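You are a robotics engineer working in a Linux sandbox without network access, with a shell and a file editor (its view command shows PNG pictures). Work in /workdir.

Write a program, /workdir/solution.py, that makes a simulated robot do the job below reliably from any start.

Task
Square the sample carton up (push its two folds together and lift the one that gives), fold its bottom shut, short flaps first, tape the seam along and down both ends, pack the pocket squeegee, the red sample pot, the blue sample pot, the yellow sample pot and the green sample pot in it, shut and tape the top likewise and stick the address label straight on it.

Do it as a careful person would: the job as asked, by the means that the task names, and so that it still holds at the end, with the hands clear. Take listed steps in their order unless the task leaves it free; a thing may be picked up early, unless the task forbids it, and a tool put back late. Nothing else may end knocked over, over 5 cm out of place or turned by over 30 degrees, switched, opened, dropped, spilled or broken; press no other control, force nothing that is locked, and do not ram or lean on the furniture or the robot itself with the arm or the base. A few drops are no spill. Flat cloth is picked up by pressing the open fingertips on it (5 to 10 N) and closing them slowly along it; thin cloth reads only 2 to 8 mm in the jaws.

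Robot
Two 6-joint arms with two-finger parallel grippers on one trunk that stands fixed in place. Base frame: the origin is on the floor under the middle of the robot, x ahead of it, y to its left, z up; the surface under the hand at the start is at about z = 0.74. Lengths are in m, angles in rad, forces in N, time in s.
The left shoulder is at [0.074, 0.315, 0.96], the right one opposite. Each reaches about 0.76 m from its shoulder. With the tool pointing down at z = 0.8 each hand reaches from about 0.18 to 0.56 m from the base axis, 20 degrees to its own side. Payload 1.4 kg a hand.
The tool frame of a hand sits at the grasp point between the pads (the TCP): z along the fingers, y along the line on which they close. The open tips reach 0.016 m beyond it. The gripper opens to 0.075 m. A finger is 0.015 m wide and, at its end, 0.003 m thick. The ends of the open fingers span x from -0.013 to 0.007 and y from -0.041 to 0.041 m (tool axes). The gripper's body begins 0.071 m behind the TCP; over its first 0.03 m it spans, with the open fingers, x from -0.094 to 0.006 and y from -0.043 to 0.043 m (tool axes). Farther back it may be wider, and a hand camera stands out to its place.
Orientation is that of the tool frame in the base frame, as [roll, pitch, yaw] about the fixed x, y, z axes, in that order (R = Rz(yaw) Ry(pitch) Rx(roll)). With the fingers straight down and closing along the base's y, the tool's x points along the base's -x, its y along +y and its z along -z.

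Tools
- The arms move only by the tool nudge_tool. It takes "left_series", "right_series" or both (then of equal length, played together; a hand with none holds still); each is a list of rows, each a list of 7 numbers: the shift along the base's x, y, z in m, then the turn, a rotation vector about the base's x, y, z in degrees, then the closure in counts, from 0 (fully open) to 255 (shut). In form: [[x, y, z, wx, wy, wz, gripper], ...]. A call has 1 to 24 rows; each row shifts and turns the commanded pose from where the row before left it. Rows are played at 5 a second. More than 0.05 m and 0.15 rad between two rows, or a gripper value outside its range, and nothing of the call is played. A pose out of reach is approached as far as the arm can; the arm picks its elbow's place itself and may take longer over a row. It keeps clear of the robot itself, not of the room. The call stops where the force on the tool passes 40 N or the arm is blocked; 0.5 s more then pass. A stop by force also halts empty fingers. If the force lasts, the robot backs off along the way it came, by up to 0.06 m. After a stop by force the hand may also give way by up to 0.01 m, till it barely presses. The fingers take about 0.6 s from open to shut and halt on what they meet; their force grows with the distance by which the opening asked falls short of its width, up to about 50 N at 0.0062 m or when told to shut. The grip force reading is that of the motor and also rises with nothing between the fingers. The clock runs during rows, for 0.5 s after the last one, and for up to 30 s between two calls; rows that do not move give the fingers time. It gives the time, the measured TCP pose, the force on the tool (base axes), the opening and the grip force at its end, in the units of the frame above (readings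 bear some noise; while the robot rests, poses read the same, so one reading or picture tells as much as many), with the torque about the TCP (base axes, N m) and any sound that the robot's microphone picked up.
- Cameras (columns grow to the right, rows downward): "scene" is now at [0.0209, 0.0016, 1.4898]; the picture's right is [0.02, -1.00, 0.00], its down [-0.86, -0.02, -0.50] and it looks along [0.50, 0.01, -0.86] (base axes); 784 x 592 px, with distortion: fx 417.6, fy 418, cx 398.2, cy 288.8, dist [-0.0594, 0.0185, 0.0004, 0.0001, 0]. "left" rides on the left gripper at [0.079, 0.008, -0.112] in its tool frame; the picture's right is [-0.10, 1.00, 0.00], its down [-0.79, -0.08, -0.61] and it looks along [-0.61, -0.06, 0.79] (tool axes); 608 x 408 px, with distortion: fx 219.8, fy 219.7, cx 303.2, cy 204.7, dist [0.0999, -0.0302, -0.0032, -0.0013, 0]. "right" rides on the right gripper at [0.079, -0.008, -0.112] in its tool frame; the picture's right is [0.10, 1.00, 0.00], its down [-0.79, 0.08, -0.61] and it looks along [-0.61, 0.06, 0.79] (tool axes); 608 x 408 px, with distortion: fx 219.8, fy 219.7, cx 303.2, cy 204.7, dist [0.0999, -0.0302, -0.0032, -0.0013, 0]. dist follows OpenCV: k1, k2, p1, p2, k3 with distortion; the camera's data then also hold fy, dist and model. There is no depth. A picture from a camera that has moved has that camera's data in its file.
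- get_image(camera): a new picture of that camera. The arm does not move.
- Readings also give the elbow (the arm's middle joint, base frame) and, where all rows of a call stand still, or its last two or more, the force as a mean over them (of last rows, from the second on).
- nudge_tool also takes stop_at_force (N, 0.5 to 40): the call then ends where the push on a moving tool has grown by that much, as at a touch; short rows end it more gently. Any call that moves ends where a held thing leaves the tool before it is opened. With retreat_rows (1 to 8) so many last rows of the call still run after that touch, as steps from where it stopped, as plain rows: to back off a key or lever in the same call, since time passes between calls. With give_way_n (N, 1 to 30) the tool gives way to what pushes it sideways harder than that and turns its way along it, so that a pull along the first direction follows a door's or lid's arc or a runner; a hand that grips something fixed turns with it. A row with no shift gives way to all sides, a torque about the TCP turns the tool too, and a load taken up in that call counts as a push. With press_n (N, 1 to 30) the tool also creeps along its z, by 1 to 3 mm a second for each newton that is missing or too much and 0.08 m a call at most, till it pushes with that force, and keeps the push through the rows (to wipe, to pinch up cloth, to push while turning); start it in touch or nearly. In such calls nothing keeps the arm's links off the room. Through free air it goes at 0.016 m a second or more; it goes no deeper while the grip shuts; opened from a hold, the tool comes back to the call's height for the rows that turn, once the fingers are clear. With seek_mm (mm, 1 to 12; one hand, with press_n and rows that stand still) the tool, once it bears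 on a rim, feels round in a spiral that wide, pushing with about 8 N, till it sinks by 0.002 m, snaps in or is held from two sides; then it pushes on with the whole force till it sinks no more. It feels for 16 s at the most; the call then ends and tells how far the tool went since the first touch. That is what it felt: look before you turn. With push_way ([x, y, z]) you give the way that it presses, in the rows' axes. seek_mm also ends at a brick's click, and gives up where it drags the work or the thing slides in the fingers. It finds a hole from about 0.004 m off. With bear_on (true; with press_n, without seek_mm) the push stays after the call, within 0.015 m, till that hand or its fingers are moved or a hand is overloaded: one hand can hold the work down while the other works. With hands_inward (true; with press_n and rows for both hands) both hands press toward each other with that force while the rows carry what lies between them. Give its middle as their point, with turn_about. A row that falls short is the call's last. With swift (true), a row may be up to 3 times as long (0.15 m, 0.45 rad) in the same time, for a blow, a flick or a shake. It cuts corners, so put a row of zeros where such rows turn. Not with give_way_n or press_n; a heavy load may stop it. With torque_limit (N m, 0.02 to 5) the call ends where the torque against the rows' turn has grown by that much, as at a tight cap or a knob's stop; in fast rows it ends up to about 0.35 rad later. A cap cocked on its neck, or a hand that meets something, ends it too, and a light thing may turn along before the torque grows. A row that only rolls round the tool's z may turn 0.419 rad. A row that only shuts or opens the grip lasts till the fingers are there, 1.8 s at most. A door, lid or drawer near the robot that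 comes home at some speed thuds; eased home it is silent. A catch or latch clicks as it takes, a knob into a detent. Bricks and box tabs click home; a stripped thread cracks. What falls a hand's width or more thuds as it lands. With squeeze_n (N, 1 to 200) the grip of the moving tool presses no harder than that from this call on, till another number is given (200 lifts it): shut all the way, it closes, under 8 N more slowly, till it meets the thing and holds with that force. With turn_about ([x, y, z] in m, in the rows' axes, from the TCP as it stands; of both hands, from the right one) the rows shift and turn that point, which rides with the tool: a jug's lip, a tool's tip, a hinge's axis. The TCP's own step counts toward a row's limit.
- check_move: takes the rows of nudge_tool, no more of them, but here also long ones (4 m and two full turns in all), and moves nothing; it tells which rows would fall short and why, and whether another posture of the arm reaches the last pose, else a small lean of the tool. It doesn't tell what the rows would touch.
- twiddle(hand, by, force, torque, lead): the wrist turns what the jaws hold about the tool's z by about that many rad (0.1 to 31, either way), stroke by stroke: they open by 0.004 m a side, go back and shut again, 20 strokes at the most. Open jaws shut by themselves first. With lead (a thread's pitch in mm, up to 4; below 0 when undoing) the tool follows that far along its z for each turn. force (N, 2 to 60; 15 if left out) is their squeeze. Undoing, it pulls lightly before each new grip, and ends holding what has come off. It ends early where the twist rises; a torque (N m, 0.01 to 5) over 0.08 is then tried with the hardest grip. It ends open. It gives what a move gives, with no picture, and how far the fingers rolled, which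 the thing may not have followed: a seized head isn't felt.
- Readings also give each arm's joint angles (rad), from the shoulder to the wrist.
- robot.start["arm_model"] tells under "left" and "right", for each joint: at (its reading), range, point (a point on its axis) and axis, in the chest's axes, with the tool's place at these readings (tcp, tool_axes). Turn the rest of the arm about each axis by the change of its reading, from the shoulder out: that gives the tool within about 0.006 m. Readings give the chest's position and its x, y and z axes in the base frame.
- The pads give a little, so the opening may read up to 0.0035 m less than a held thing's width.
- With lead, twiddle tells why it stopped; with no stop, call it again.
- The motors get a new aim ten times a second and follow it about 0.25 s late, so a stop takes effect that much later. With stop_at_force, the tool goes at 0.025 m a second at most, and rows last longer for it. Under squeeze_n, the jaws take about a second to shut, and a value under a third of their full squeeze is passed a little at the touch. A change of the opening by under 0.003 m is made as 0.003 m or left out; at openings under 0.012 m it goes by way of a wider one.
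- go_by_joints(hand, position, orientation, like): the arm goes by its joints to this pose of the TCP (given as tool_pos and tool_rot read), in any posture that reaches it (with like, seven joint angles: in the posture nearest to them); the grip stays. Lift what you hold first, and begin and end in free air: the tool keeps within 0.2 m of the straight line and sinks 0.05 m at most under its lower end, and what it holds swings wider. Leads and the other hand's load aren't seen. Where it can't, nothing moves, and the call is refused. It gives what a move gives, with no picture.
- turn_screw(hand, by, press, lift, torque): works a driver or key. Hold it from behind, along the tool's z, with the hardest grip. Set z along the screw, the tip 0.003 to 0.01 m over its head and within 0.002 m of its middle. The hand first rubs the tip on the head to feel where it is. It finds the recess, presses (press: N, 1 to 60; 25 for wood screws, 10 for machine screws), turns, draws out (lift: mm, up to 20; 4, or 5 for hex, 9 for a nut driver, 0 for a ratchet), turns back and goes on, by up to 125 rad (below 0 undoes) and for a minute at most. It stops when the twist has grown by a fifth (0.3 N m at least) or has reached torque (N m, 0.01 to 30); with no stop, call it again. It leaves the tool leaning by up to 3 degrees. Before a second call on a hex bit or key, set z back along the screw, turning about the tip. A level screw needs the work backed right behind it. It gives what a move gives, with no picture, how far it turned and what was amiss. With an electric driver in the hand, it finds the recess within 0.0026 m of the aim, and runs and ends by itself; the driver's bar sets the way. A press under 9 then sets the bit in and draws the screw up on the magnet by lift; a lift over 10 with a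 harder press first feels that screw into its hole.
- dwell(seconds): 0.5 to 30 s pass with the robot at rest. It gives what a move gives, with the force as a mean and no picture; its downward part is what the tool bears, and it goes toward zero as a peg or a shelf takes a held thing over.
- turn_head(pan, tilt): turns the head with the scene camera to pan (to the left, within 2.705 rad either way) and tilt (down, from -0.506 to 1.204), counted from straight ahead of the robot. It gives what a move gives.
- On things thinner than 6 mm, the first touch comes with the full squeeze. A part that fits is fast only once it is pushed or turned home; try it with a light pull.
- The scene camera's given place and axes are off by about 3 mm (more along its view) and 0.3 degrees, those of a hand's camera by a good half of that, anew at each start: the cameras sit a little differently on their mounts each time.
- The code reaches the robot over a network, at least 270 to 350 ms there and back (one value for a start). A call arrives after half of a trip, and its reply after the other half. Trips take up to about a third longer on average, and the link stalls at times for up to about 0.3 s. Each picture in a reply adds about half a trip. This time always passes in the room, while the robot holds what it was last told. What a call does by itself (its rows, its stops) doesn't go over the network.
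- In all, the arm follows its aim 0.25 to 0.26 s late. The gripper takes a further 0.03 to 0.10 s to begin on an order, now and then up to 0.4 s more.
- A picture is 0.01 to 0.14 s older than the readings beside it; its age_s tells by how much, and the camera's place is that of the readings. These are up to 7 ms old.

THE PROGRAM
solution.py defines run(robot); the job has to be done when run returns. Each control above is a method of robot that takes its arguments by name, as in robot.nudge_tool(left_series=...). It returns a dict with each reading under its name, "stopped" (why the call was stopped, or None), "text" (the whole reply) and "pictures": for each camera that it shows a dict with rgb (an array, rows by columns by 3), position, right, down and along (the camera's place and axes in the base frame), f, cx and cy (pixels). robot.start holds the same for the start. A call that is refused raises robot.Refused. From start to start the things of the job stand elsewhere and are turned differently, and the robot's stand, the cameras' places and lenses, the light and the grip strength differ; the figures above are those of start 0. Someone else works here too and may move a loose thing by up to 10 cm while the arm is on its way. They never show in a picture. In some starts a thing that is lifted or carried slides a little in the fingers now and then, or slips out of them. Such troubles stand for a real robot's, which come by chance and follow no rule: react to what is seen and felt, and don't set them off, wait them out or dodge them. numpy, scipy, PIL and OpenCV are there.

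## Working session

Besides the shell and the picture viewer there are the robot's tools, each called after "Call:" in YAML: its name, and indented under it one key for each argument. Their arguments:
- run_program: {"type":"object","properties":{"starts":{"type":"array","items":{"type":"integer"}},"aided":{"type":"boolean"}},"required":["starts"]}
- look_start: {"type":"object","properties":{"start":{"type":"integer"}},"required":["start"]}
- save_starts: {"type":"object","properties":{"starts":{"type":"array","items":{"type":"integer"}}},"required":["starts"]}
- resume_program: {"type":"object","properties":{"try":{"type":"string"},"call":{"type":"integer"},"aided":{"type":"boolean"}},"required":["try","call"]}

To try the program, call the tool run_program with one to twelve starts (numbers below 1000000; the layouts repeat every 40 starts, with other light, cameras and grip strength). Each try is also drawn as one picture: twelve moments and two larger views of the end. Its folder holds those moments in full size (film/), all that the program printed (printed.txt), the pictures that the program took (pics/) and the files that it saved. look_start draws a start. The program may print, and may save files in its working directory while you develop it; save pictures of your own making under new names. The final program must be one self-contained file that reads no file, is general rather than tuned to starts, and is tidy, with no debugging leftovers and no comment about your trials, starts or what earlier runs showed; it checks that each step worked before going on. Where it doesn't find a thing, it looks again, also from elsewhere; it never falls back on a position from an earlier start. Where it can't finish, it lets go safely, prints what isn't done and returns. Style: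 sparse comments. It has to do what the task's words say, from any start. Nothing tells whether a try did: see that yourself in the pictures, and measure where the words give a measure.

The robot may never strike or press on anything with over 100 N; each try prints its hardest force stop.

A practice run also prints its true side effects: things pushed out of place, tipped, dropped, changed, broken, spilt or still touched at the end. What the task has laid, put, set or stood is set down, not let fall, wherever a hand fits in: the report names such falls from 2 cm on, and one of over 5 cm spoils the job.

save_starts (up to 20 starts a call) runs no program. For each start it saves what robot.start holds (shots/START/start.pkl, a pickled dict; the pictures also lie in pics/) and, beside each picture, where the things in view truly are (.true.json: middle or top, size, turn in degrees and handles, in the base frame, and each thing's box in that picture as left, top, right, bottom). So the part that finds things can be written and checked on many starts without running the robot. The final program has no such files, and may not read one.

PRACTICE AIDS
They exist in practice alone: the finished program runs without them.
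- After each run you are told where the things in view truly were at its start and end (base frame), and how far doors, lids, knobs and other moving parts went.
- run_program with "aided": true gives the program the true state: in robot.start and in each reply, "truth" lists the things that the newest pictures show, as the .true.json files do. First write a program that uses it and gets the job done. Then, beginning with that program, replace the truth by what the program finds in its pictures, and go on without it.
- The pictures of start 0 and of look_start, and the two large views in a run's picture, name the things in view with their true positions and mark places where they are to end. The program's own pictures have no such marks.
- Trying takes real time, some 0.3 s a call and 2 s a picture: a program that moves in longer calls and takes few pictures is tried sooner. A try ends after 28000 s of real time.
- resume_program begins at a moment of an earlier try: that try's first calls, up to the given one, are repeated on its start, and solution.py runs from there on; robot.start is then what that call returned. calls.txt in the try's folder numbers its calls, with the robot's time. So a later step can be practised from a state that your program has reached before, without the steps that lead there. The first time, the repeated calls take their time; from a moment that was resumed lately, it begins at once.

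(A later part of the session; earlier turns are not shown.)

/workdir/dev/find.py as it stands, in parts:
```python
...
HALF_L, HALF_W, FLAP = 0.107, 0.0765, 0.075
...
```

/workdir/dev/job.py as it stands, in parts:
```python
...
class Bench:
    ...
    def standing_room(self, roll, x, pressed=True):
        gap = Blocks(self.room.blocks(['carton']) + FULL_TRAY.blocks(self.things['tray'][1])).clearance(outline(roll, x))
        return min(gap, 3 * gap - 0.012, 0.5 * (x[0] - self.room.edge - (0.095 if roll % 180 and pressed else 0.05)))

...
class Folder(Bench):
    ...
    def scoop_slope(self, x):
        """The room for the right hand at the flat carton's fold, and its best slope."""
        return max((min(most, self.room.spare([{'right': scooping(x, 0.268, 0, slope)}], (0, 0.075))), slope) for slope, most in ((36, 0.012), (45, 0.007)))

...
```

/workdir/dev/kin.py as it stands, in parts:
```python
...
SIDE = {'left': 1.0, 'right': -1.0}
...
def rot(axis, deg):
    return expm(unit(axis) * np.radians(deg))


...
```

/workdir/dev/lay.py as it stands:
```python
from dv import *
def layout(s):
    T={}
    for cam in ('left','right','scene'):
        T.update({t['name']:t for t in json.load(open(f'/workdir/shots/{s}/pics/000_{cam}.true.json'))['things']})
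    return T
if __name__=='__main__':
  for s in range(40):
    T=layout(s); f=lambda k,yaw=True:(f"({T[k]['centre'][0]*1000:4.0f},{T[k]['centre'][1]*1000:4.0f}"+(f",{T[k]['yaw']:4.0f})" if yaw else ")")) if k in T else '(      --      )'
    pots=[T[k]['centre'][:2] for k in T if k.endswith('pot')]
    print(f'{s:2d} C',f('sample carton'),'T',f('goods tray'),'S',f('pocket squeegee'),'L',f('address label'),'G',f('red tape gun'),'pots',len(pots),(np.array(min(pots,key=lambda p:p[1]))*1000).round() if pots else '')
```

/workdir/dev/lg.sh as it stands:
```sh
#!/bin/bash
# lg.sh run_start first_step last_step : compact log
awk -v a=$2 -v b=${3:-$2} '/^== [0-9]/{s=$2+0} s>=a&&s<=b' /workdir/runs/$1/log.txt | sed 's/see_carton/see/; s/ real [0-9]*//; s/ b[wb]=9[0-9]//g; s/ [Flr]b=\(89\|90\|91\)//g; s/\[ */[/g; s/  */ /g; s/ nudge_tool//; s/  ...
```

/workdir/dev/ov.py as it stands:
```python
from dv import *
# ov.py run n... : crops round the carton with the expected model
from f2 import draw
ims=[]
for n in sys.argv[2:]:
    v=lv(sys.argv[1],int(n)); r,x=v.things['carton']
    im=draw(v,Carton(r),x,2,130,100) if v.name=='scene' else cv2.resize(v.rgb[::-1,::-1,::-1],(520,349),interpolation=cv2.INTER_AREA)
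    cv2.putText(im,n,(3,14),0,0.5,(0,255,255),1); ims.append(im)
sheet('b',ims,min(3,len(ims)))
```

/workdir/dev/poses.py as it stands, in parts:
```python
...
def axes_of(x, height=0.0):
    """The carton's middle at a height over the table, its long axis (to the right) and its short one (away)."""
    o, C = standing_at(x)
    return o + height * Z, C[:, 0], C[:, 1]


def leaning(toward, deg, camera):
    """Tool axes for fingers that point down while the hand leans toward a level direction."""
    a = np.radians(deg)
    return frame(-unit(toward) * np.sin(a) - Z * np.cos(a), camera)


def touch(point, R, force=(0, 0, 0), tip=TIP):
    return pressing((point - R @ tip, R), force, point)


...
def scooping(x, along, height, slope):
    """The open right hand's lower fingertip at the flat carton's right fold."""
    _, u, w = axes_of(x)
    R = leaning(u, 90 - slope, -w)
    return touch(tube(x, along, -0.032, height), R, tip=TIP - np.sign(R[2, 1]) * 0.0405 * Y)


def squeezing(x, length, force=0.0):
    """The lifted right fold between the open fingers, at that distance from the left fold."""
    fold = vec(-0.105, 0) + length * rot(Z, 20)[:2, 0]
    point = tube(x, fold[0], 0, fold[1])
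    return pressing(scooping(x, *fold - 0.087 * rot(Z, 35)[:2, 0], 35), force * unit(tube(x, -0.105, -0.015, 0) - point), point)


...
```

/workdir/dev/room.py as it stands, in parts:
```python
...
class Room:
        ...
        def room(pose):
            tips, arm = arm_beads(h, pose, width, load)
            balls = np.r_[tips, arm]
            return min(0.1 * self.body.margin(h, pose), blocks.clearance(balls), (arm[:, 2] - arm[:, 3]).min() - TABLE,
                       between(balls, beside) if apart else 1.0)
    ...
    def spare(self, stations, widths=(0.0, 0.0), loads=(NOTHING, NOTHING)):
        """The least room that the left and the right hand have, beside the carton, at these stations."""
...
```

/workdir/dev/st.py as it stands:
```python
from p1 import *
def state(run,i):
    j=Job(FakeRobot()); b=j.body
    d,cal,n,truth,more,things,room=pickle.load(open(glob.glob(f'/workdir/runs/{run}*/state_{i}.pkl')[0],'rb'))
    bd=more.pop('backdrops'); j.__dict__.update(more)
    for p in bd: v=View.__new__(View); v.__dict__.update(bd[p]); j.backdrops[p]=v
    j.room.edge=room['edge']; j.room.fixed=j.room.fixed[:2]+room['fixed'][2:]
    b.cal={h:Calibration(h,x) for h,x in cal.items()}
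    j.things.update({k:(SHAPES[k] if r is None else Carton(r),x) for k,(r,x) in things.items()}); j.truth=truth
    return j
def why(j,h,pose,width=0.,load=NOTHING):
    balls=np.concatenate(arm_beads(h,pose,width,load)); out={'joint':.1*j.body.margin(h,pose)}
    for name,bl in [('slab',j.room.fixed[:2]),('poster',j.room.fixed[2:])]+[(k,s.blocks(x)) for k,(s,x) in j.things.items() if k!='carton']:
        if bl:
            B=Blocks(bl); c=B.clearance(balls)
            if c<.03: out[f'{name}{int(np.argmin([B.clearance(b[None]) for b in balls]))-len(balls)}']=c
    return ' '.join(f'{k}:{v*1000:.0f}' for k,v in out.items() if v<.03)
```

Call:
resume_program:
  try: "071_start46"
  call: 152
  aided: true

```text
start 46: the program ran to its end; ended at 624 s after 100 calls; force stops 0; side effects: none; picture: runs/074_start46/film.png
truly, at the start (base frame, m): sample carton middle [0.452, -0.03, 0.742], turned -65.0 degrees; pocket squeegee middle [0.518, 0.208, 0.755], turned 92.0 degrees; sample carton inside top [0.412, -0.049, 0.818], turned -65.0 degrees; red sample pot middle [0.438, 0.167, 0.765], turned 77.0 degrees; blue sample pot middle [0.44, 0.253, 0.765], turned 86.0 degrees; yellow sample pot middle [0.353, 0.169, 0.765], turned 95.0 degrees; green sample pot middle [0.355, 0.255, 0.765], turned 104.0 degrees; address label middle [0.586, -0.378, 0.815], turned -94.0 degrees; sample carton left bottom flap middle [0.362, -0.039, 0.748], turned to 0.0 degrees (shut 90.0, open 0.0); sample carton front bottom flap middle [0.372, -0.068, 0.742], turned to 0.0 degrees (shut 90.0, open 0.0); sample carton back bottom flap middle [0.435, -0.203, 0.751], turned to 0.0 degrees (shut 90.0, open 0.0); sample carton left wall middle [0.439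, -0.003, 0.748], turned to 2.0 degrees (shut 90.0, open 0.0); sample carton back wall middle [0.516, -0.166, 0.751], turned to 178.0 degrees (shut 90.0, open 0.0); sample carton left top flap middle [0.516, 0.033, 0.748], turned to 0.0 degrees (shut 90.0, open 0.0); sample carton front top flap middle [0.533, 0.008, 0.742], turned to 0.0 degrees (shut 90.0, open 0.0); sample carton back top flap middle [0.596, -0.128, 0.751], turned to 0.0 degrees (shut 90.0, open 0.0)
truly, at the end (base frame, m): sample carton middle [0.409, -0.157, 0.742], turned -95.0 degrees; pocket squeegee middle [0.518, 0.208, 0.755], turned 92.0 degrees; red sample pot middle [0.438, 0.167, 0.765], turned 77.0 degrees; blue sample pot middle [0.44, 0.253, 0.765], turned 86.0 degrees; yellow sample pot middle [0.353, 0.169, 0.765], turned 95.0 degrees; green sample pot middle [0.355, 0.255, 0.765], turned 104.0 degrees; address label middle [0.586, -0.378, 0.815], turned -94.0 degrees; sample carton right bottom flap middle [0.316, -0.256, 0.819], turned to -0.1 degrees (shut 90.0, open 0.0); sample carton right wall middle [0.4, -0.263, 0.819], turned to 90.1 degrees (shut 90.0, open 0.0); red tape gun middle [0.518, -0.549, 0.769], turned -1.0 degrees; sample carton right top flap middle [0.485, -0.27, 0.819], turned to -0.1 degrees (shut 90.0, open 0.0); sample carton back bottom flap middle [0.321, -0.149, 0.895], turned to 0.0 degrees (shut 90.0, open 0.0); sample carton back wall middle [0.409, -0.157, 0.895], turned to 89.9 degrees (shut 90.0, open 0.0); goods tray middle [0.439, 0.21, 0.746], turned 89.0 degrees; label feeder middle [0.612, -0.38, 0.777], turned -94.0 degrees; sample carton back top flap middle [0.498, -0.164, 0.895], turned to -0.0 degrees (shut 90.0, open 0.0)
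truly, parts that move: sample carton left bottom flap turns from 90 (shut) to 0 (open) degrees: 0 at the start, 0 to 0 on the way, 0 at the end; sample carton front bottom flap turns from 90 (shut) to 0 (open) degrees: 0 at the start, 0 to 0.3 on the way, 0.2 at the end; sample carton back bottom flap turns from 90 (shut) to 0 (open) degrees: 0 at the start, 0 to 0 on the way, 0 at the end; sample carton left wall turns from 90 (shut) to 0 (open) degrees: 2 at the start, 2 to 135 on the way, 90.1 at the end; sample carton back wall turns from 90 (shut) to 0 (open) degrees: 178 at the start, 45 to 178 on the way, 89.9 at the end; sample carton left top flap turns from 90 (shut) to 0 (open) degrees: 0 at the start, 0 to 0.3 on the way, 0.3 at the end; sample carton front top flap turns from 90 (shut) to 0 (open) degrees: 0 at the start, 0 to 0.7 on the way, 0.7 at the end; sample carton back top flap turns from 90 (shut) to 0 (open) degrees: 0 at the start, 0 to 0 on the way, -0 at the end
```

```bash
cd /workdir/dev && grep "play roll_over" ../runs/074_start46/trace.txt | cut -c1-200 | sed 's/nudge_tool play //; s/roll_over<attempt//' | head -6; grep -v arranged ../runs/074_start46/log.txt | cut -c1-110 | head -30
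```

```text
#161  t=394 | l [398  58 906] lag [-14   0  19] 44d F [-8  7  0] w0 | r [ 404 -180  907] lag [-7 -2 20] 44d F [-3 -6 -2] w0 
#162  t=397 | l [408  59 885] lag [-4  1 -1] 2d F [-10   7  -1] w0 | r [ 413 -178  883] lag [ 2 -1 -4] 0d F [-9 -5  1] w0 
#164  t=402 | l [398  58 906] lag [15 96 65] 45d F [-1  5 -2] w0 | r [ 405 -179  905] lag [34 94 64] 44d F [ 1 -6 -4] w0 
#165  t=407 | l [382 -37 838] lag [-1  1 -2] 1d F [0 7 2] w0 | r [ 370 -274  838] lag [ 0 -1 -3] 1d F [-1 -4  4] w0 
#177  t=435 | l [401  58 907] lag [-11   0  20] 44d F [-1  5 -1] w0 | r [ 405 -179  907] lag [-7 -1 20] 44d F [ 3 -8 -1] w0 
#178  t=438 | l [411  59 886] lag [-1  2 -1] 1d F [ 5  6 -1] w0 | r [ 412 -178  882] lag [ 1 -1 -5] 1d F [-6 -6  1] w0 
  #153 see_carton [389 -156 -93.1 89.6 0 0 0 0] 0.92  | T [ 392 -156  818] -90.0 bw=91
== 2 turn it bottom up call 153 t=374 real 366
  #163 look [411 -60 868] -88.9 bw=92 lw=88 rw=88
   pitch 90
  #166 look [ 393 -156  834] -93.2 bw=91 lw=89 rw=89
  #170 see_carton [392 -157 -93.4 89.6 0 0 0 0] 0.92  | T [ 395 -156  818] -90.0 bw=91
  #179 look [412 -60 869] -89.7 bw=92 lw=88 rw=88
   pitch 90
  #182 look [ 396 -155  833] -94.0 bw=90 lw=90 rw=90
  #186 see_carton [395 -156 -93.9 89.6 0 0 0 0] 0.92  | T [ 398 -156  818] -90.0 bw=91
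  #195 look [412 -61 867] -89.5 bw=92 lw=88 rw=88
   pitch 90
  #198 look [ 399 -156  833] -94.0 bw=91 lw=89 rw=89
  #202 see_carton [398 -157 -94.0 89.6 0 0 0 0] 0.93  | T [ 401 -156  818] -90.0 bw=91
  #212 look [409 -61 872] -88.9 bw=93 lw=87 rw=87
   pitch 90
  #215 look [ 403 -156  834] -93.8 bw=91 lw=89 rw=89
  #219 see_carton [402 -157 -93.9 89.6 0 0 0 0] 0.90  | T [ 405 -157  818] -90.0 bw=92 rw=88
  #228 look [412 -60 871] -89.5 bw=92 lw=88 rw=88
   pitch 90
  #231 look [ 406 -156  833] -94.6 bw=90 lw=90 rw=90
  #235 see_carton [404 -156 -94.4 89.6 0 0 0 0] 0.94  | T [ 407 -156  818] -90.0 bw=91
  #245 look [412 -61 869] -90.3 bw=90 lw=90 rw=90
   pitch 88
  #248 look [ 408 -156  834] -94.6 bw=90 lw=90 rw=90
  #252 see_carton [407 -156 -94.9 89.6 0 0 0 0] 0.92  | T [ 409 -157  818] 0.0 bw=90
== end call 252 t=623 real 667
```

```bash
cd /workdir/dev && cat dv.py | head -30; python3 ov.py 071_start46 165 174 179
```

```text
import os, pickle, json, sys, glob, time
for _f in ('kin','cam','arms','see','find','room','poses','job','pack'): exec(open(f'/workdir/dev/{_f}.py').read())
np.set_printoptions(precision=4,suppress=True,linewidth=160)
def load(path):
    pic,last,truth=pickle.load(open(path,'rb'))
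    return View(pic),last,{t['name']:t for t in (truth or [])}
def lv(run,n):
    f=glob.glob(f'/workdir/runs/{run}*/v/{n:04d}_*.pkl')[0]
    v=View.__new__(View); v.__dict__.update(pickle.load(open(f,'rb'))); v.free,v.slopes,v.backdrop=None,{},None; return v
def start_view(s,cam='scene'):
    d=pickle.load(open(f'/workdir/shots/{s}/start.pkl','rb')); v=View(d['pictures'][cam]); v.name=cam; v.given=v.p,v.R
    v.hands={h:(np.array(d[h+'_tool_pos']),Rotation.from_euler('xyz',d[h+'_tool_rot']).as_matrix(),d[h+'_gripper_width']) for h in SIDE}
    v.truth={t['name']:t for t in json.load(open(f'/workdir/shots/{s}/pics/000_{cam}.true.json'))['things']}
    return v
def ortho(v,o,ex,ey,ur,vr,res=0.0005,grid=0.01,gain=1.0):
    us=np.arange(ur[0],ur[1]-1e-9,res); vs=np.arange(vr[1],vr[0]+1e-9,-res)
    P=o+us[None,:,None]*ex+vs[:,None,None]*ey
    px=v.project(P).astype(np.float32)
    im=cv2.remap(v.rgb,px[...,0],px[...,1],cv2.INTER_CUBIC)[...,::-1]
    im=(255*(im/255.)**(1/gain)).astype(np.uint8).copy()
    if grid:
        for u in np.arange(np.ceil(ur[0]/grid)*grid,ur[1],grid):
            for w in np.arange(np.ceil(vr[0]/grid)*grid,vr[1],grid):
                c=(int(round((u-ur[0])/res)),int(round((vr[1]-w)/res)))
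                big=abs(u/grid/5-round(u/grid/5))<.01 and abs(w/grid/5-round(w/grid/5))<.01
                cv2.circle(im,c,2 if big else 1 if grid/res>25 else 0,(255,255,0),-1)
                if big: cv2.putText(im,f'{u*1000:.0f},{w*1000:.0f}',(c[0]+3,c[1]-3),0,0.33,(255,255,0),1,cv2.LINE_AA)
    return im
def sheet(name,ims,cols):
    H=max(a.shape[0] for a in ims);W=max(a.shape[1] for a in ims)
```

View /workdir/pics/b.png

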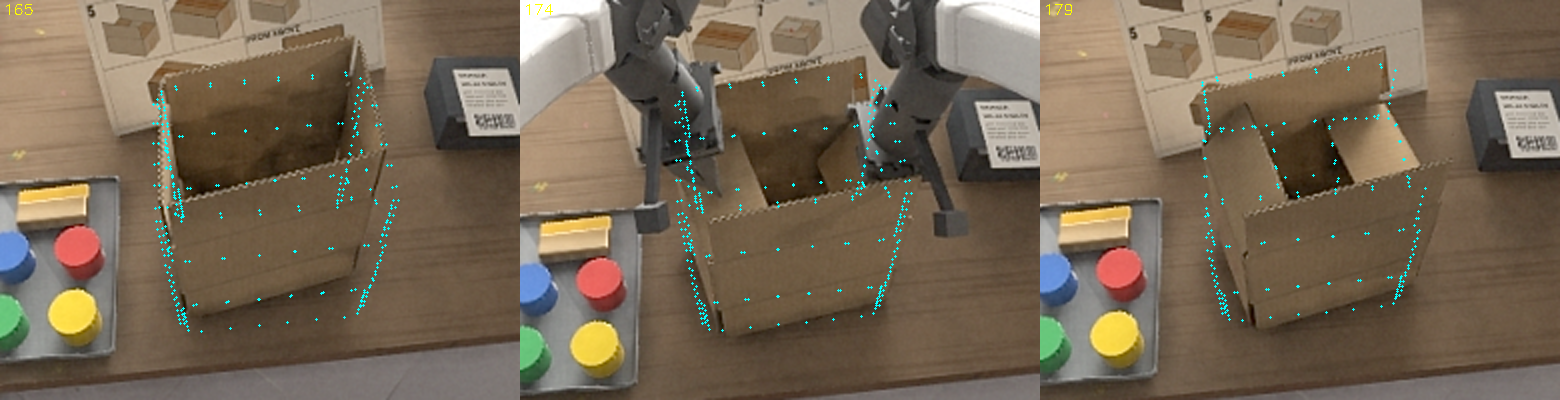

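```bash
cd /workdir/runs && grep -h "dwell.* fold_short" 071_start*/trace.txt /dev/null | sed 's/.*| l \[[^]]*\] lag/l/; s/d F.*| r \[[^]]*\] lag/ r/; s/d F.*//; s/  */ /g; s/\[ /[/g' | tr '\n' ';'; echo; grep "fold_short" 071_start46/trace.txt | grep dwell | cut -c1-200; grep -h "dwell.* fold_far" 071_start*/trace.txt | sed 's/.*| l \[[^]]*\] lag/l/; s/d F.*//; s/  */ /g; s/\[ /[/g' | tr '\n' ';'
```

```text
l [-2 10 -13] 3 r [-6 -11 -13] 3;l [22 2 37] 8 r [-1 -14 -11] 2;l [-4 11 -13] 3 r [-6 -6 -11] 3;l [-6 10 -11] 3 r [-8 -7 -9] 2;l [-5 11 -14] 3 r [-6 -5 -10] 2;l [-8 13 -13] 3 r [-4 -3 -9] 1;l [-4 8 -14] 2 r [-4 -5 -12] 2;l [-2 9 -16] 3 r [-4 -9 -10] 3;l [-3 13 -15] 3 r [-3 -5 -9] 1;l [-5 9 -14] 2 r [-7 -7 -12] 3;l [-4 7 -12] 2 r [-7 -8 -11] 2;l [-5 8 -16] 2 r [-3 -4 -13] 1;l [-6 12 -14] 3 r [-3 -3 -9] 1;l [-5 8 -11] 2 r [-4 -8 -12] 3;l [-4 12 -11] 2 r [-2 -7 -11] 2;l [-8 12 -11] 3 r [5 -5 -9] 2;
#175 dwell wait fold_short<attempt t=462 | l [439  20 937] lag [22  2 37] 8d F [ 0 -4 16] w0 | r [ 416 -154  890] lag [ -1 -14 -11] 2d F [0 4 4] w0 
l [0 2 -1] 0;l [39 23 56] 12;l [39 24 56] 12;l [39 25 55] 12;l [40 23 56] 12;l [40 23 56] 12;l [41 24 55] 12;l [40 26 56] 12;l [39 24 56] 12;l [39 23 56] 12;l [40 23 56] 12;l [41 23 56] 11;l [40 22 56] 12;l [41 20 56] 12;l [40 24 56] 12;l [39 24 56] 12;l [40 24 56] 12;l [40 23 56] 12;l [41 22 56] 12;l [42 20 56] 11;l [42 19 57] 12;l [-2 2 -2] 1;l [0 2 -1] 1;l [0 1 -1] 1;l [0 2 -1] 1;l [0 4 -3] 1;l [-4 -1 -1] 1;l [0 2 1] 1;l [-1 1 0] 1;l [0 -1 0] 0;l [1 0 -1] 0;l [1 2 1] 1;l [-3 2 -2] 1;l [0 3 -4] 1;l [-4 -6 1] 1;
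```

```bash
cd /workdir/dev && set -f; W=120 ./lg.sh 071_start40 1 1 | sed 's/ 0 0 0 0//'; grep -E "open_tube|raise_walls" ../runs/071_start40/trace.txt | grep -v "begin\|finish" | sed 's/nudge_tool play //; s/<square_up<attempt//; s/  */ /g; s/\[ /[/g' | cut -c1-170 | head -12
```

```text
== 1 square the carton call 46 t=116
 #61 see [340 -102 -97.7 2.0] 0.89 | T [340 -102 746] -97.3 bw=178
 arranged [340 -102 -97.7] need 1 stand 21 clamp 21
 #67 ["right: row 4 (row 4: the arm would meet the robot's body; short by 0.005 m and 0.0 rad)"]
 #79 ['stopped in row 3 (left hand): the force on the tool passed its limit at 40 N (the readings are from after the sto
 ** #79 TROUBLE an arm was stopped play<move<open_tube<square_up<attempt
 #85 see [331 -77 -104.2 6.4] 0.89 | T [332 -78 751] -103.9 bw=175
 #109 see [335 -35 -104.9 64.2] 0.92 | T rw=64
 #133 look [341 4 767] -109.7 bw=162 lw=18
 #138 see [342 8 -110.1 26.9] 0.95 | T 
 #162 see [353 38 -113.3 67.9] 0.95 | T lw=68
 !! #176 rock<square_up<attempt left margin -0.30 at 1/2 j4
 #185 look [381 106 796] -112.7 bw=45 lw=135 rw=135
 #190 see [344 32 -112.5 91.9] 0.92 | T lw=93
 #199 look [342 28 819] -112.2 lw=90 rw=90
 #204 see [343 30 -112.5 89.7] 0.94 | T lw=91
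#67 open_tube t=159 | l [349 94 753] lag [1 5 2] 0d F [0 2 4] w0 | r [282 -272 785] lag [-5 -43 -25] 0d F [0 0 1] w75 
#68 open_tube t=162 | l [347 90 753] lag [-1 1 2] 0d F [-2 3 3] w0 | r [287 -249 804] lag [0 -19 -6] 6d F [2 -10 -2] w75 
#69 open_tube t=166 | l [350 100 753] lag [2 12 2] 2d F [0 8 7] w0 | r [294 -224 838] lag [1 -41 -21] 14d F [-5 -14 5] w75 
#70 open_tube t=168 | l [353 109 753] lag [5 21 3] 3d F [1 11 11] w0 | r [293 -214 838] lag [-1 -39 -18] 13d F [-4 -20 8] w75 
#71 open_tube t=169 | l [354 114 753] lag [6 25 3] 5d F [2 13 14] w0 | r [290 -209 837] lag [-5 -35 -18] 13d F [-3 -23 8] w75 
#72 open_tube t=171 | l [354 114 753] lag [6 26 3] 5d F [3 15 18] w0 | r [290 -207 836] lag [-5 -35 -19] 13d F [-2 -28 9] w75 
#73 open_tube t=172 | l [355 117 753] lag [8 29 2] 6d F [3 17 18] w0 | r [288 -204 834] lag [-8 -33 -20] 13d F [-5 -27 10] w75 
#74 open_tube t=174 | l [355 117 753] lag [8 29 2] 6d F [3 18 21] w0 | r [286 -204 831] lag [-9 -34 -23] 13d F [-5 -30 10] w75 
#75 open_tube t=176 | l [355 117 753] lag [8 29 2] 6d F [4 19 24] w0 | r [285 -203 829] lag [-10 -34 -25] 14d F [-5 -32 10] w75 
#76 open_tube t=177 | l [356 120 753] lag [8 32 3] 7d F [3 20 24] w0 | r [281 -200 829] lag [-15 -31 -25] 15d F [-5 -31 10] w75 
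#77 dwell wait open_tube t=181 | l [356 120 753] lag [8 32 2] 7d F [0 20 24] w0 | r [280 -200 829] lag [-15 -31 -25] 15d F [-5 -31 10] w75 
#78 open_tube t=185 | l [356 119 754] lag [8 31 3] 6d F [2 19 25] w0 | r [266 -297 836] lag [-1 2 7] 1d F [0 1 -1] w75 
```

```bash
cd /workdir/runs && for d in 070_start* 071_start*; do echo "${d#*start}: $(awk '/^== 1 /{s=1} /^== 2 /{s=0} s&&/see_carton/{gsub(/[\[\]]/," "); printf "%s(%s) ", $6, $4} s&&/TROUBLE/{printf "TR "}' $d/log.txt)"; done | cut -c1-170
```

```text
40: 
43: 7.4(-119) 64.7(-75) 93.4(-73) 87.6(-76) 90.9(-101) 
44: 2.0(-186) 2.0(-196) 2.2(-213) 2.0(-202) 6.9(-203) 62.8(-159) 92.6(-144) 91.5(-146) 
46: 2.0(-170) 2.0(-171) 2.0(-172) TR 2.7(-175) 2.0(-176) 2.0(-176) 2.0(-176) TR 2.9(-176) 2.0(-176) 2.0(-176) 2.0(-176) TR 2.8(-177) 2.0(-176) 2.0(-177) 2.0(-177) TR 
47: 2.0(-88) 2.0(-91) 2.0(-93) 0.9(-99) 2.0(-99) 2.0(-99) 2.0(-99) 0.9(-106) 2.0(-107) 2.0(-107) 2.0(-107) TR 0.7(-110) 2.0(-110) 2.0(-110) 2.0(-110) TR 1.4(-111) 2.0(-11
49: 2.0(-118) 6.7(-125) 64.1(-81) 92.4(-79) 91.1(-81) 
50: 2.0(-109) 4.5(-115) 9.4(-112) 66.1(-68) 92.9(-69) 89.3(-73) 
51: 2.0(-126) 7.2(-128) 65.7(-86) 92.7(-93) 89.6(-96) 
53: 2.0(-146) 4.5(-150) 5.7(-162) 64.7(-120) 91.7(-116) 91.5(-121) 
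54: 2.0(-204) 7.5(-217) 64.3(-177) 93.2(-172) 90.1(-176) 
55: 2.0(-176) 2.0(-178) 2.0(-179) 4.8(-182) 2.0(-182) 2.0(-181) 2.0(-181) 9.9(-180) 66.1(-140) 93.3(-163) 90.1(-166) 
57: 2.0(-105) 10.1(-102) 66.7(-58) 92.2(-62) 90.2(-65) 
40: 2.0(-102) TR 6.4(-77) 64.2(-35) 26.9(8) 67.9(38) 91.9(32) 89.7(30) 
46: 2.0(-197) 6.5(-198) 64.4(-157) 93.3(-152) 89.6(-156) 
47: 2.0(-117) 4.8(-117) 2.0(-119) 11.4(-114) 66.4(-71) 92.9(-67) 88.8(-72) 
49: 2.0(-117) 4.9(-123) 8.9(-117) 66.1(-73) 92.6(-78) 91.4(-81) 
50: 2.0(-114) 5.3(-110) 65.7(-66) 92.8(-68) 90.3(-72) 
55: 2.0(-171) 6.3(-172) 64.7(-132) 92.5(-134) 91.0(-137) 
58: 2.0(-122) 7.3(-120) 65.6(-75) 92.6(-75) 90.7(-77) 
59: 2.0(-199) 2.0(-202) TR 2.2(-192) 2.0(-203) TR 3.0(-194) 2.0(-202) TR 2.8(-195) 2.0(-203) TR 
60: 2.0(-105) 5.5(-107) 64.3(-66) 27.1(-11) 65.0(23) 92.0(17) 90.2(15) 
61: 2.0(-200) 6.7(-204) 63.8(-160) 93.1(-147) 90.1(-153) 
62: 2.0(-94) 1.7(-104) 2.3(-112) 11.1(-107) 65.9(-64) 92.5(-62) 89.5(-65) 
63: 2.0(-133) 5.1(-138) 63.9(-95) 93.3(-88) 89.5(-90) 
```

```bash
cd /workdir/dev && cat > tr.sh <<'EOF'
#!/bin/bash
# tr.sh run_start a b : compact trace
awk -F'[# ]' -v a=$2 -v b=$3 '$2>=a && $2<=b' /workdir/runs/$1/trace.txt | sed 's/nudge_tool play //; s/<[a-z_<]* t=[0-9]*//; s/  */ /g; s/\[ /[/g; s/ w0//g; s/ lag / /g'
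EOF
chmod +x tr.sh; for s in 60 40 63; do n=$(grep -m1 "play rock" ../runs/071_start$s/trace.txt | cut -d' ' -f1 | tr -d '#'); ./tr.sh 071_start$s $n $((n+6)); echo; done
```

```text
#116 rock | l [387 86 753] [2 1 6] 1d F [-1 3 4] | r [365 -172 908] [-1 0 -1] 0d F [-1 0 0] 
#117 rock | l [387 86 753] [2 1 6] 1d F [-1 1 4] | r [363 -174 890] [-3 -1 -5] 1d F [0 -4 9] 
#118 rock | l [387 86 754] [2 1 6] 1d F [0 0 3] | r [361 -167 887] [-6 -7 -13] 3d F [2 -2 4] 
#119 rock | l [387 86 754] [2 1 6] 1d F [-2 1 3] | r [360 -146 884] [-9 -1 -21] 3d F [2 -2 1] 
#120 rock | l [387 86 754] [2 1 6] 1d F [-1 1 2] | r [365 -128 883] [-5 1 -24] 2d F [-2 -1 1] 
#121 rock | l [387 86 754] [2 1 6] 1d F [0 1 3] | r [366 -116 883] [-6 -3 -26] 3d F [-3 -1 0] 
#122 rock | l [387 86 754] [2 1 6] 1d F [-1 2 3] | r [366 -104 882] [-7 -7 -28] 4d F [-1 -1 2] 

#116 rock | l [360 116 750] [3 2 3] 0d F [2 2 3] | r [294 -136 907] [-1 0 -2] 0d F [-1 0 0] 
#117 rock | l [360 116 750] [3 2 3] 0d F [0 0 1] | r [291 -140 885] [-4 -4 -9] 2d F [0 -2 5] 
#118 rock | l [360 117 751] [3 2 3] 0d F [-1 0 1] | r [287 -135 878] [-11 -11 -21] 5d F [0 -3 2] 
#119 rock | l [360 117 751] [3 2 3] 0d F [0 0 2] | r [290 -117 879] [-12 -7 -25] 5d F [-2 0 0] 
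#120 rock | l [360 117 751] [3 2 3] 0d F [2 1 2] | r [294 -105 879] [-12 -10 -29] 6d F [-4 -2 0] 
#121 rock | l [360 117 751] [3 2 3] 0d F [1 0 2] | r [296 -95 878] [-14 -15 -32] 7d F [-1 -1 1] 
#122 rock | l [360 117 751] [3 2 3] 0d F [0 1 1] | r [297 -83 874] [-17 -19 -35] 8d F [-2 -2 2] 

#177 rock | l [371 58 751] [-1 1 4] 0d F [-5 2 4] | r [357 -201 907] [-1 1 -2] 0d F [-1 0 0] 
#178 rock | l [372 58 752] [-1 2 4] 0d F [-2 0 3] | r [359 -201 891] [0 1 -3] 1d F [1 -5 10] 
#179 rock | l [372 58 752] [-1 2 4] 0d F [-2 2 2] | r [359 -194 895] [0 -4 -5] 1d F [0 -6 11] 
#180 rock | l [372 58 752] [-1 2 4] 0d F [-2 1 2] | r [361 -172 903] [0 3 -1] 0d F [2 -5 11] 
#181 rock | l [372 58 752] [-1 2 4] 0d F [-2 2 1] | r [362 -156 906] [0 4 -1] 1d F [0 -2 12] 
#182 rock | l [372 58 752] [-1 2 4] 0d F [-2 2 3] | r [363 -140 908] [1 4 -2] 1d F [-2 -1 9] 
#183 rock | l [372 58 752] [-1 2 4] 0d F [-2 1 2] | r [364 -128 908] [0 0 -1] 0d F [0 0 10] 
```

```bash
cd /workdir/dev && cat p1.py; cat > t1.py <<'EOF'
from st import *
for run,spot in (('071_start59',(.325,-.2,-97)),('071_start40',(.340,-.102,-97.7))):
    j=state(run,1); x=np.r_[spot,2,0,0,0,0]; s=j.scoop_slope(x); print(run,s, 'edge',j.room.edge, 'poster',j.room.fixed[2][0] if len(j.room.fixed)>2 else None, {k:v[1].round(3) for k,v in j.things.items() if k in('tray','gun','feeder')})
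    for slope in (36,45):
      for a,h in ((.268,0),(.25,-.003),(.236,.002),(.225,.03)): print('  ',slope,a,why(j,'right',scooping(x,a,h,slope),.075))
    print('   sq',why(j,'right',squeezing(x,.37),.075), 'stand',j.standing_room(0,x))
j=state('071_start62',6); x=j.carton; print(x)
def clamp2(x,height,pitch,lean,h):
    c,u,w=axes_of(x,height); return touch(c-SIDE[h]*(HALF_L+.018)*u, rot(u,pitch)@leaning(-SIDE[h]*u,lean,-w))
for h in SIDE:
  for lean in (42,55,65):
    print(h,lean,[ (p,round(1000*j.room.spare([{h:clamp2(x,.126,p,lean,h)}]))) for p in (-45,-30,-15,0,15,30,45,58,70,85)])
EOF
./r t1.py
```

```text
from dv import *
from lay import layout
F4=pickle.load(open('f4.pkl','rb'))
class FakeRobot:
    Refused=Exception
    start={f'{h}_{k}':v for h in SIDE for k,v in (('tool_pos',PARK[h][0]),('tool_rot',Rotation.from_matrix(PARK[h][1]).as_euler('xyz')),('gripper_width',0.))}
def world(s):
    T=layout(s); j=Job(FakeRobot()); X_=lambda k:vec(*T[k]['centre'][:2],T[k]['yaw'])
    po,e,fl=F4[s]; q=X_('pocket squeegee'); L=X_('address label')
    j.things['squeegee']=SQUEEGEE,q; j.things['feeder']=BERTH,L
    j.things['tray']=RIM,vec(*q[:2]+.078*rot(Z,q[2]-3)[:2,1],q[2]-3)
    for c in POTS:
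        if c+' sample pot' in T: j.things[c]=POT,X_(c+' sample pot')
    j.things['gun']=GUN,X_('red tape gun') if 'red tape gun' in T else vec(L[0]-.1,L[1]-.165,5); j.gun_home=j.things['gun'][1]
    c=X_('sample carton') if 'sample carton' in T else fl[0]*(1,1,57.3)
    j.things['carton']=Carton(0),flat_carton(c/(1,1,57.3)); j.room.edge=e
    if po is None or po[1,1]-po[0,1]<.39: x=e+.41 if e>.22 else min(L[0]+.1,.6); po=np.array([[x,c[1]-.29],[x,c[1]+.13]])
    j.room.add_poster(po); j.foot=po.mean(0)
    return j
if __name__=='__main__':
  for s in map(int,sys.argv[1:]) if sys.argv[1:] else range(40):
    j=world(s); out=f'{s:2d} e{j.room.edge*1000:.0f} p{j.foot[0]*1000:.0f}'; t0=time.time()
    j.carry=j.slide=lambda spot:j.expect(spot)
    def stage(tag,need,usual):
        global out
        j.arrange(need,usual,tag!="pk"); x=j.carton
        out+=f' |{tag} {x[0]*1000:.0f},{x[1]*1000:.0f},{x[2]:.0f}:{min(need(x),j.standing_room(j.roll,x,tag!="pk"),j.clamp_pitch(j.roll,x)[0] if x[3]>45 else 1)*1000:.0f}'
    stage('sq',j.squaring_room,(.38,-.12,-95))
    j.expect((.41,-.06,-90),90,90); stage('tp',j.taping_room,TAPING)
    j.expect((.41,-.06,-90),270,90); stage('pk',j.packing_room,(.38,-.025,-76)); stage('tp',j.taping_room,TAPING)
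    j.expect(short=90,long=90); j.grip_for_label=j.label_grip(j.things['feeder'][1]); stage('lb',j.labelling_room,(.41,-.06,-90))
    print(out,f'{j.grip_for_label[0]*1000:.0f}',j.grip_for_label[1:],f'{time.time()-t0:.0f}s',flush=True)
071_start59 (np.float64(0.000735244687898616), 36) edge 0.2140000000000001 poster [ 0.5974 -0.0356  0.8701] {'tray': array([  0.341,   0.228, 163.389]), 'feeder': array([  0.481,  -0.399, -90.3  ]), 'gun': array([ 0.362, -0.546, 14.154])}
   36 0.268 slab-15:12 gun-11:1
   36 0.25 slab-15:-4 gun-11:-1
   36 0.236 slab-15:-9 gun-11:5
   36 0.225 slab-15:-5
   45 0.268 slab-15:-4 gun-11:29
   45 0.25 slab-15:-8 gun-11:28
   45 0.236 slab-15:-7
   45 0.225 slab-15:6
   sq  stand 0.008052956164750994
071_start40 (np.float64(0.0014348421138795815), 45) edge 0.2140000000000001 poster [ 0.6469 -0.1139  0.8701] {'tray': array([  0.479,   0.297, 149.012]), 'feeder': array([  0.483,  -0.399, -91.207]), 'gun': array([ 0.341, -0.538, -0.033])}
   36 0.268 slab-15:-1 feeder-11:18 gun-11:25
   36 0.25 slab-15:1 feeder-11:15
   36 0.236 slab-15:3 feeder-11:18
   36 0.225 slab-15:6
   45 0.268 slab-15:1
   45 0.25 slab-15:4
   45 0.236 slab-15:6
   45 0.225 slab-15:14
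   sq  stand 0.021123154452175667
[  0.4347  -0.1268 -44.5029  89.5499  90.      90.      90.      90.    ]
left 42 [(-45, 9), (-30, 24), (-15, 36), (0, 46), (15, 55), (30, 27), (45, 4), (58, 4), (70, 9), (85, 7)]
left 55 [(-45, -11), (-30, 11), (-15, 30), (0, 46), (15, 34), (30, 8), (45, 0), (58, 4), (70, 10), (85, 4)]
left 65 [(-45, -22), (-30, 3), (-15, 25), (0, 40), (15, 16), (30, 1), (45, 2), (58, 7), (70, 13), (85, -13)]
right 42 [(-45, -259), (-30, -225), (-15, -185), (0, -141), (15, -95), (30, -50), (45, -33), (58, -15), (70, -21), (85, -96)]
right 55 [(-45, -266), (-30, -242), (-15, -213), (0, -181), (15, -148), (30, -118), (45, -93), (58, -79), (70, -88), (85, -116)]
right 65 [(-45, -267), (-30, -251), (-15, -231), (0, -208), (15, -185), (30, -164), (45, -145), (58, -133), (70, -125), (85, -121)]
```

```bash
cd /workdir/runs && for d in 071_start{47,49,55,60,61,62,63}; do echo "${d#*start}: $(awk '/^== (4|14) /{s=1} /^== (6|16) /{s=0; printf "| "} /^== (5|15) /{printf "T: "} s&&/see_carton/{gsub(/[\[\]]/," "); printf "%.0f ", $5} s&&/arranged/{printf "(n%s c%s) ", $(NF-4), $NF} s&&/TROUBLE/{printf "TR "}' $d/log.txt)"; done | cut -c1-250
```

```text
47: -52 (n13 c24) -52 (n13 c24) -51 T: (n20 c19) -51 -52 -52 | -48 (n11 c12) -48 (n11 c12) -48 T: -51 (n10 c13) -51 -51 -51 | 
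49: -52 (n13 c16) -53 (n12 c18) -51 T: (n20 c12) -52 -51 -52 | -55 (n13 c13) -55 (n13 c12) -57 T: -55 (n13 c16) -55 -55 -54 | 
55: -50 (n9 c2) -50 (n9 c1) -50 T: -56 -52 (n14 c18) -52 -53 -50 | -55 (n2 c16) -55 (n7 c14) -55 T: (n9 c14) -54 -55 -54 | 
60: -52 (n14 c25) -52 (n13 c27) -51 T: (n20 c24) -51 -51 -51 | -55 (n13 c16) -54 (n14 c13) -54 T: (n15 c14) -55 -55 -55 | 
61: -52 (n13 c19) -53 (n13 c22) -52 T: (n18 c20) -52 -52 -52 | -54 (n14 c12) -53 (n14 c22) -53 T: (n22 c24) -53 -53 -52 | 
62: -51 (n14 c23) -51 (n14 c22) -50 T: (n20 c15) -50 -49 -44 | 
63: -55 -55 (n11 c20) -55 (n12 c19) -53 T: (n10 c18) -53 -53 -52 | -57 (n11 c18) -57 (n11 c16) -57 T: -52 (n20 c13) -52 -52 -52 | 
```

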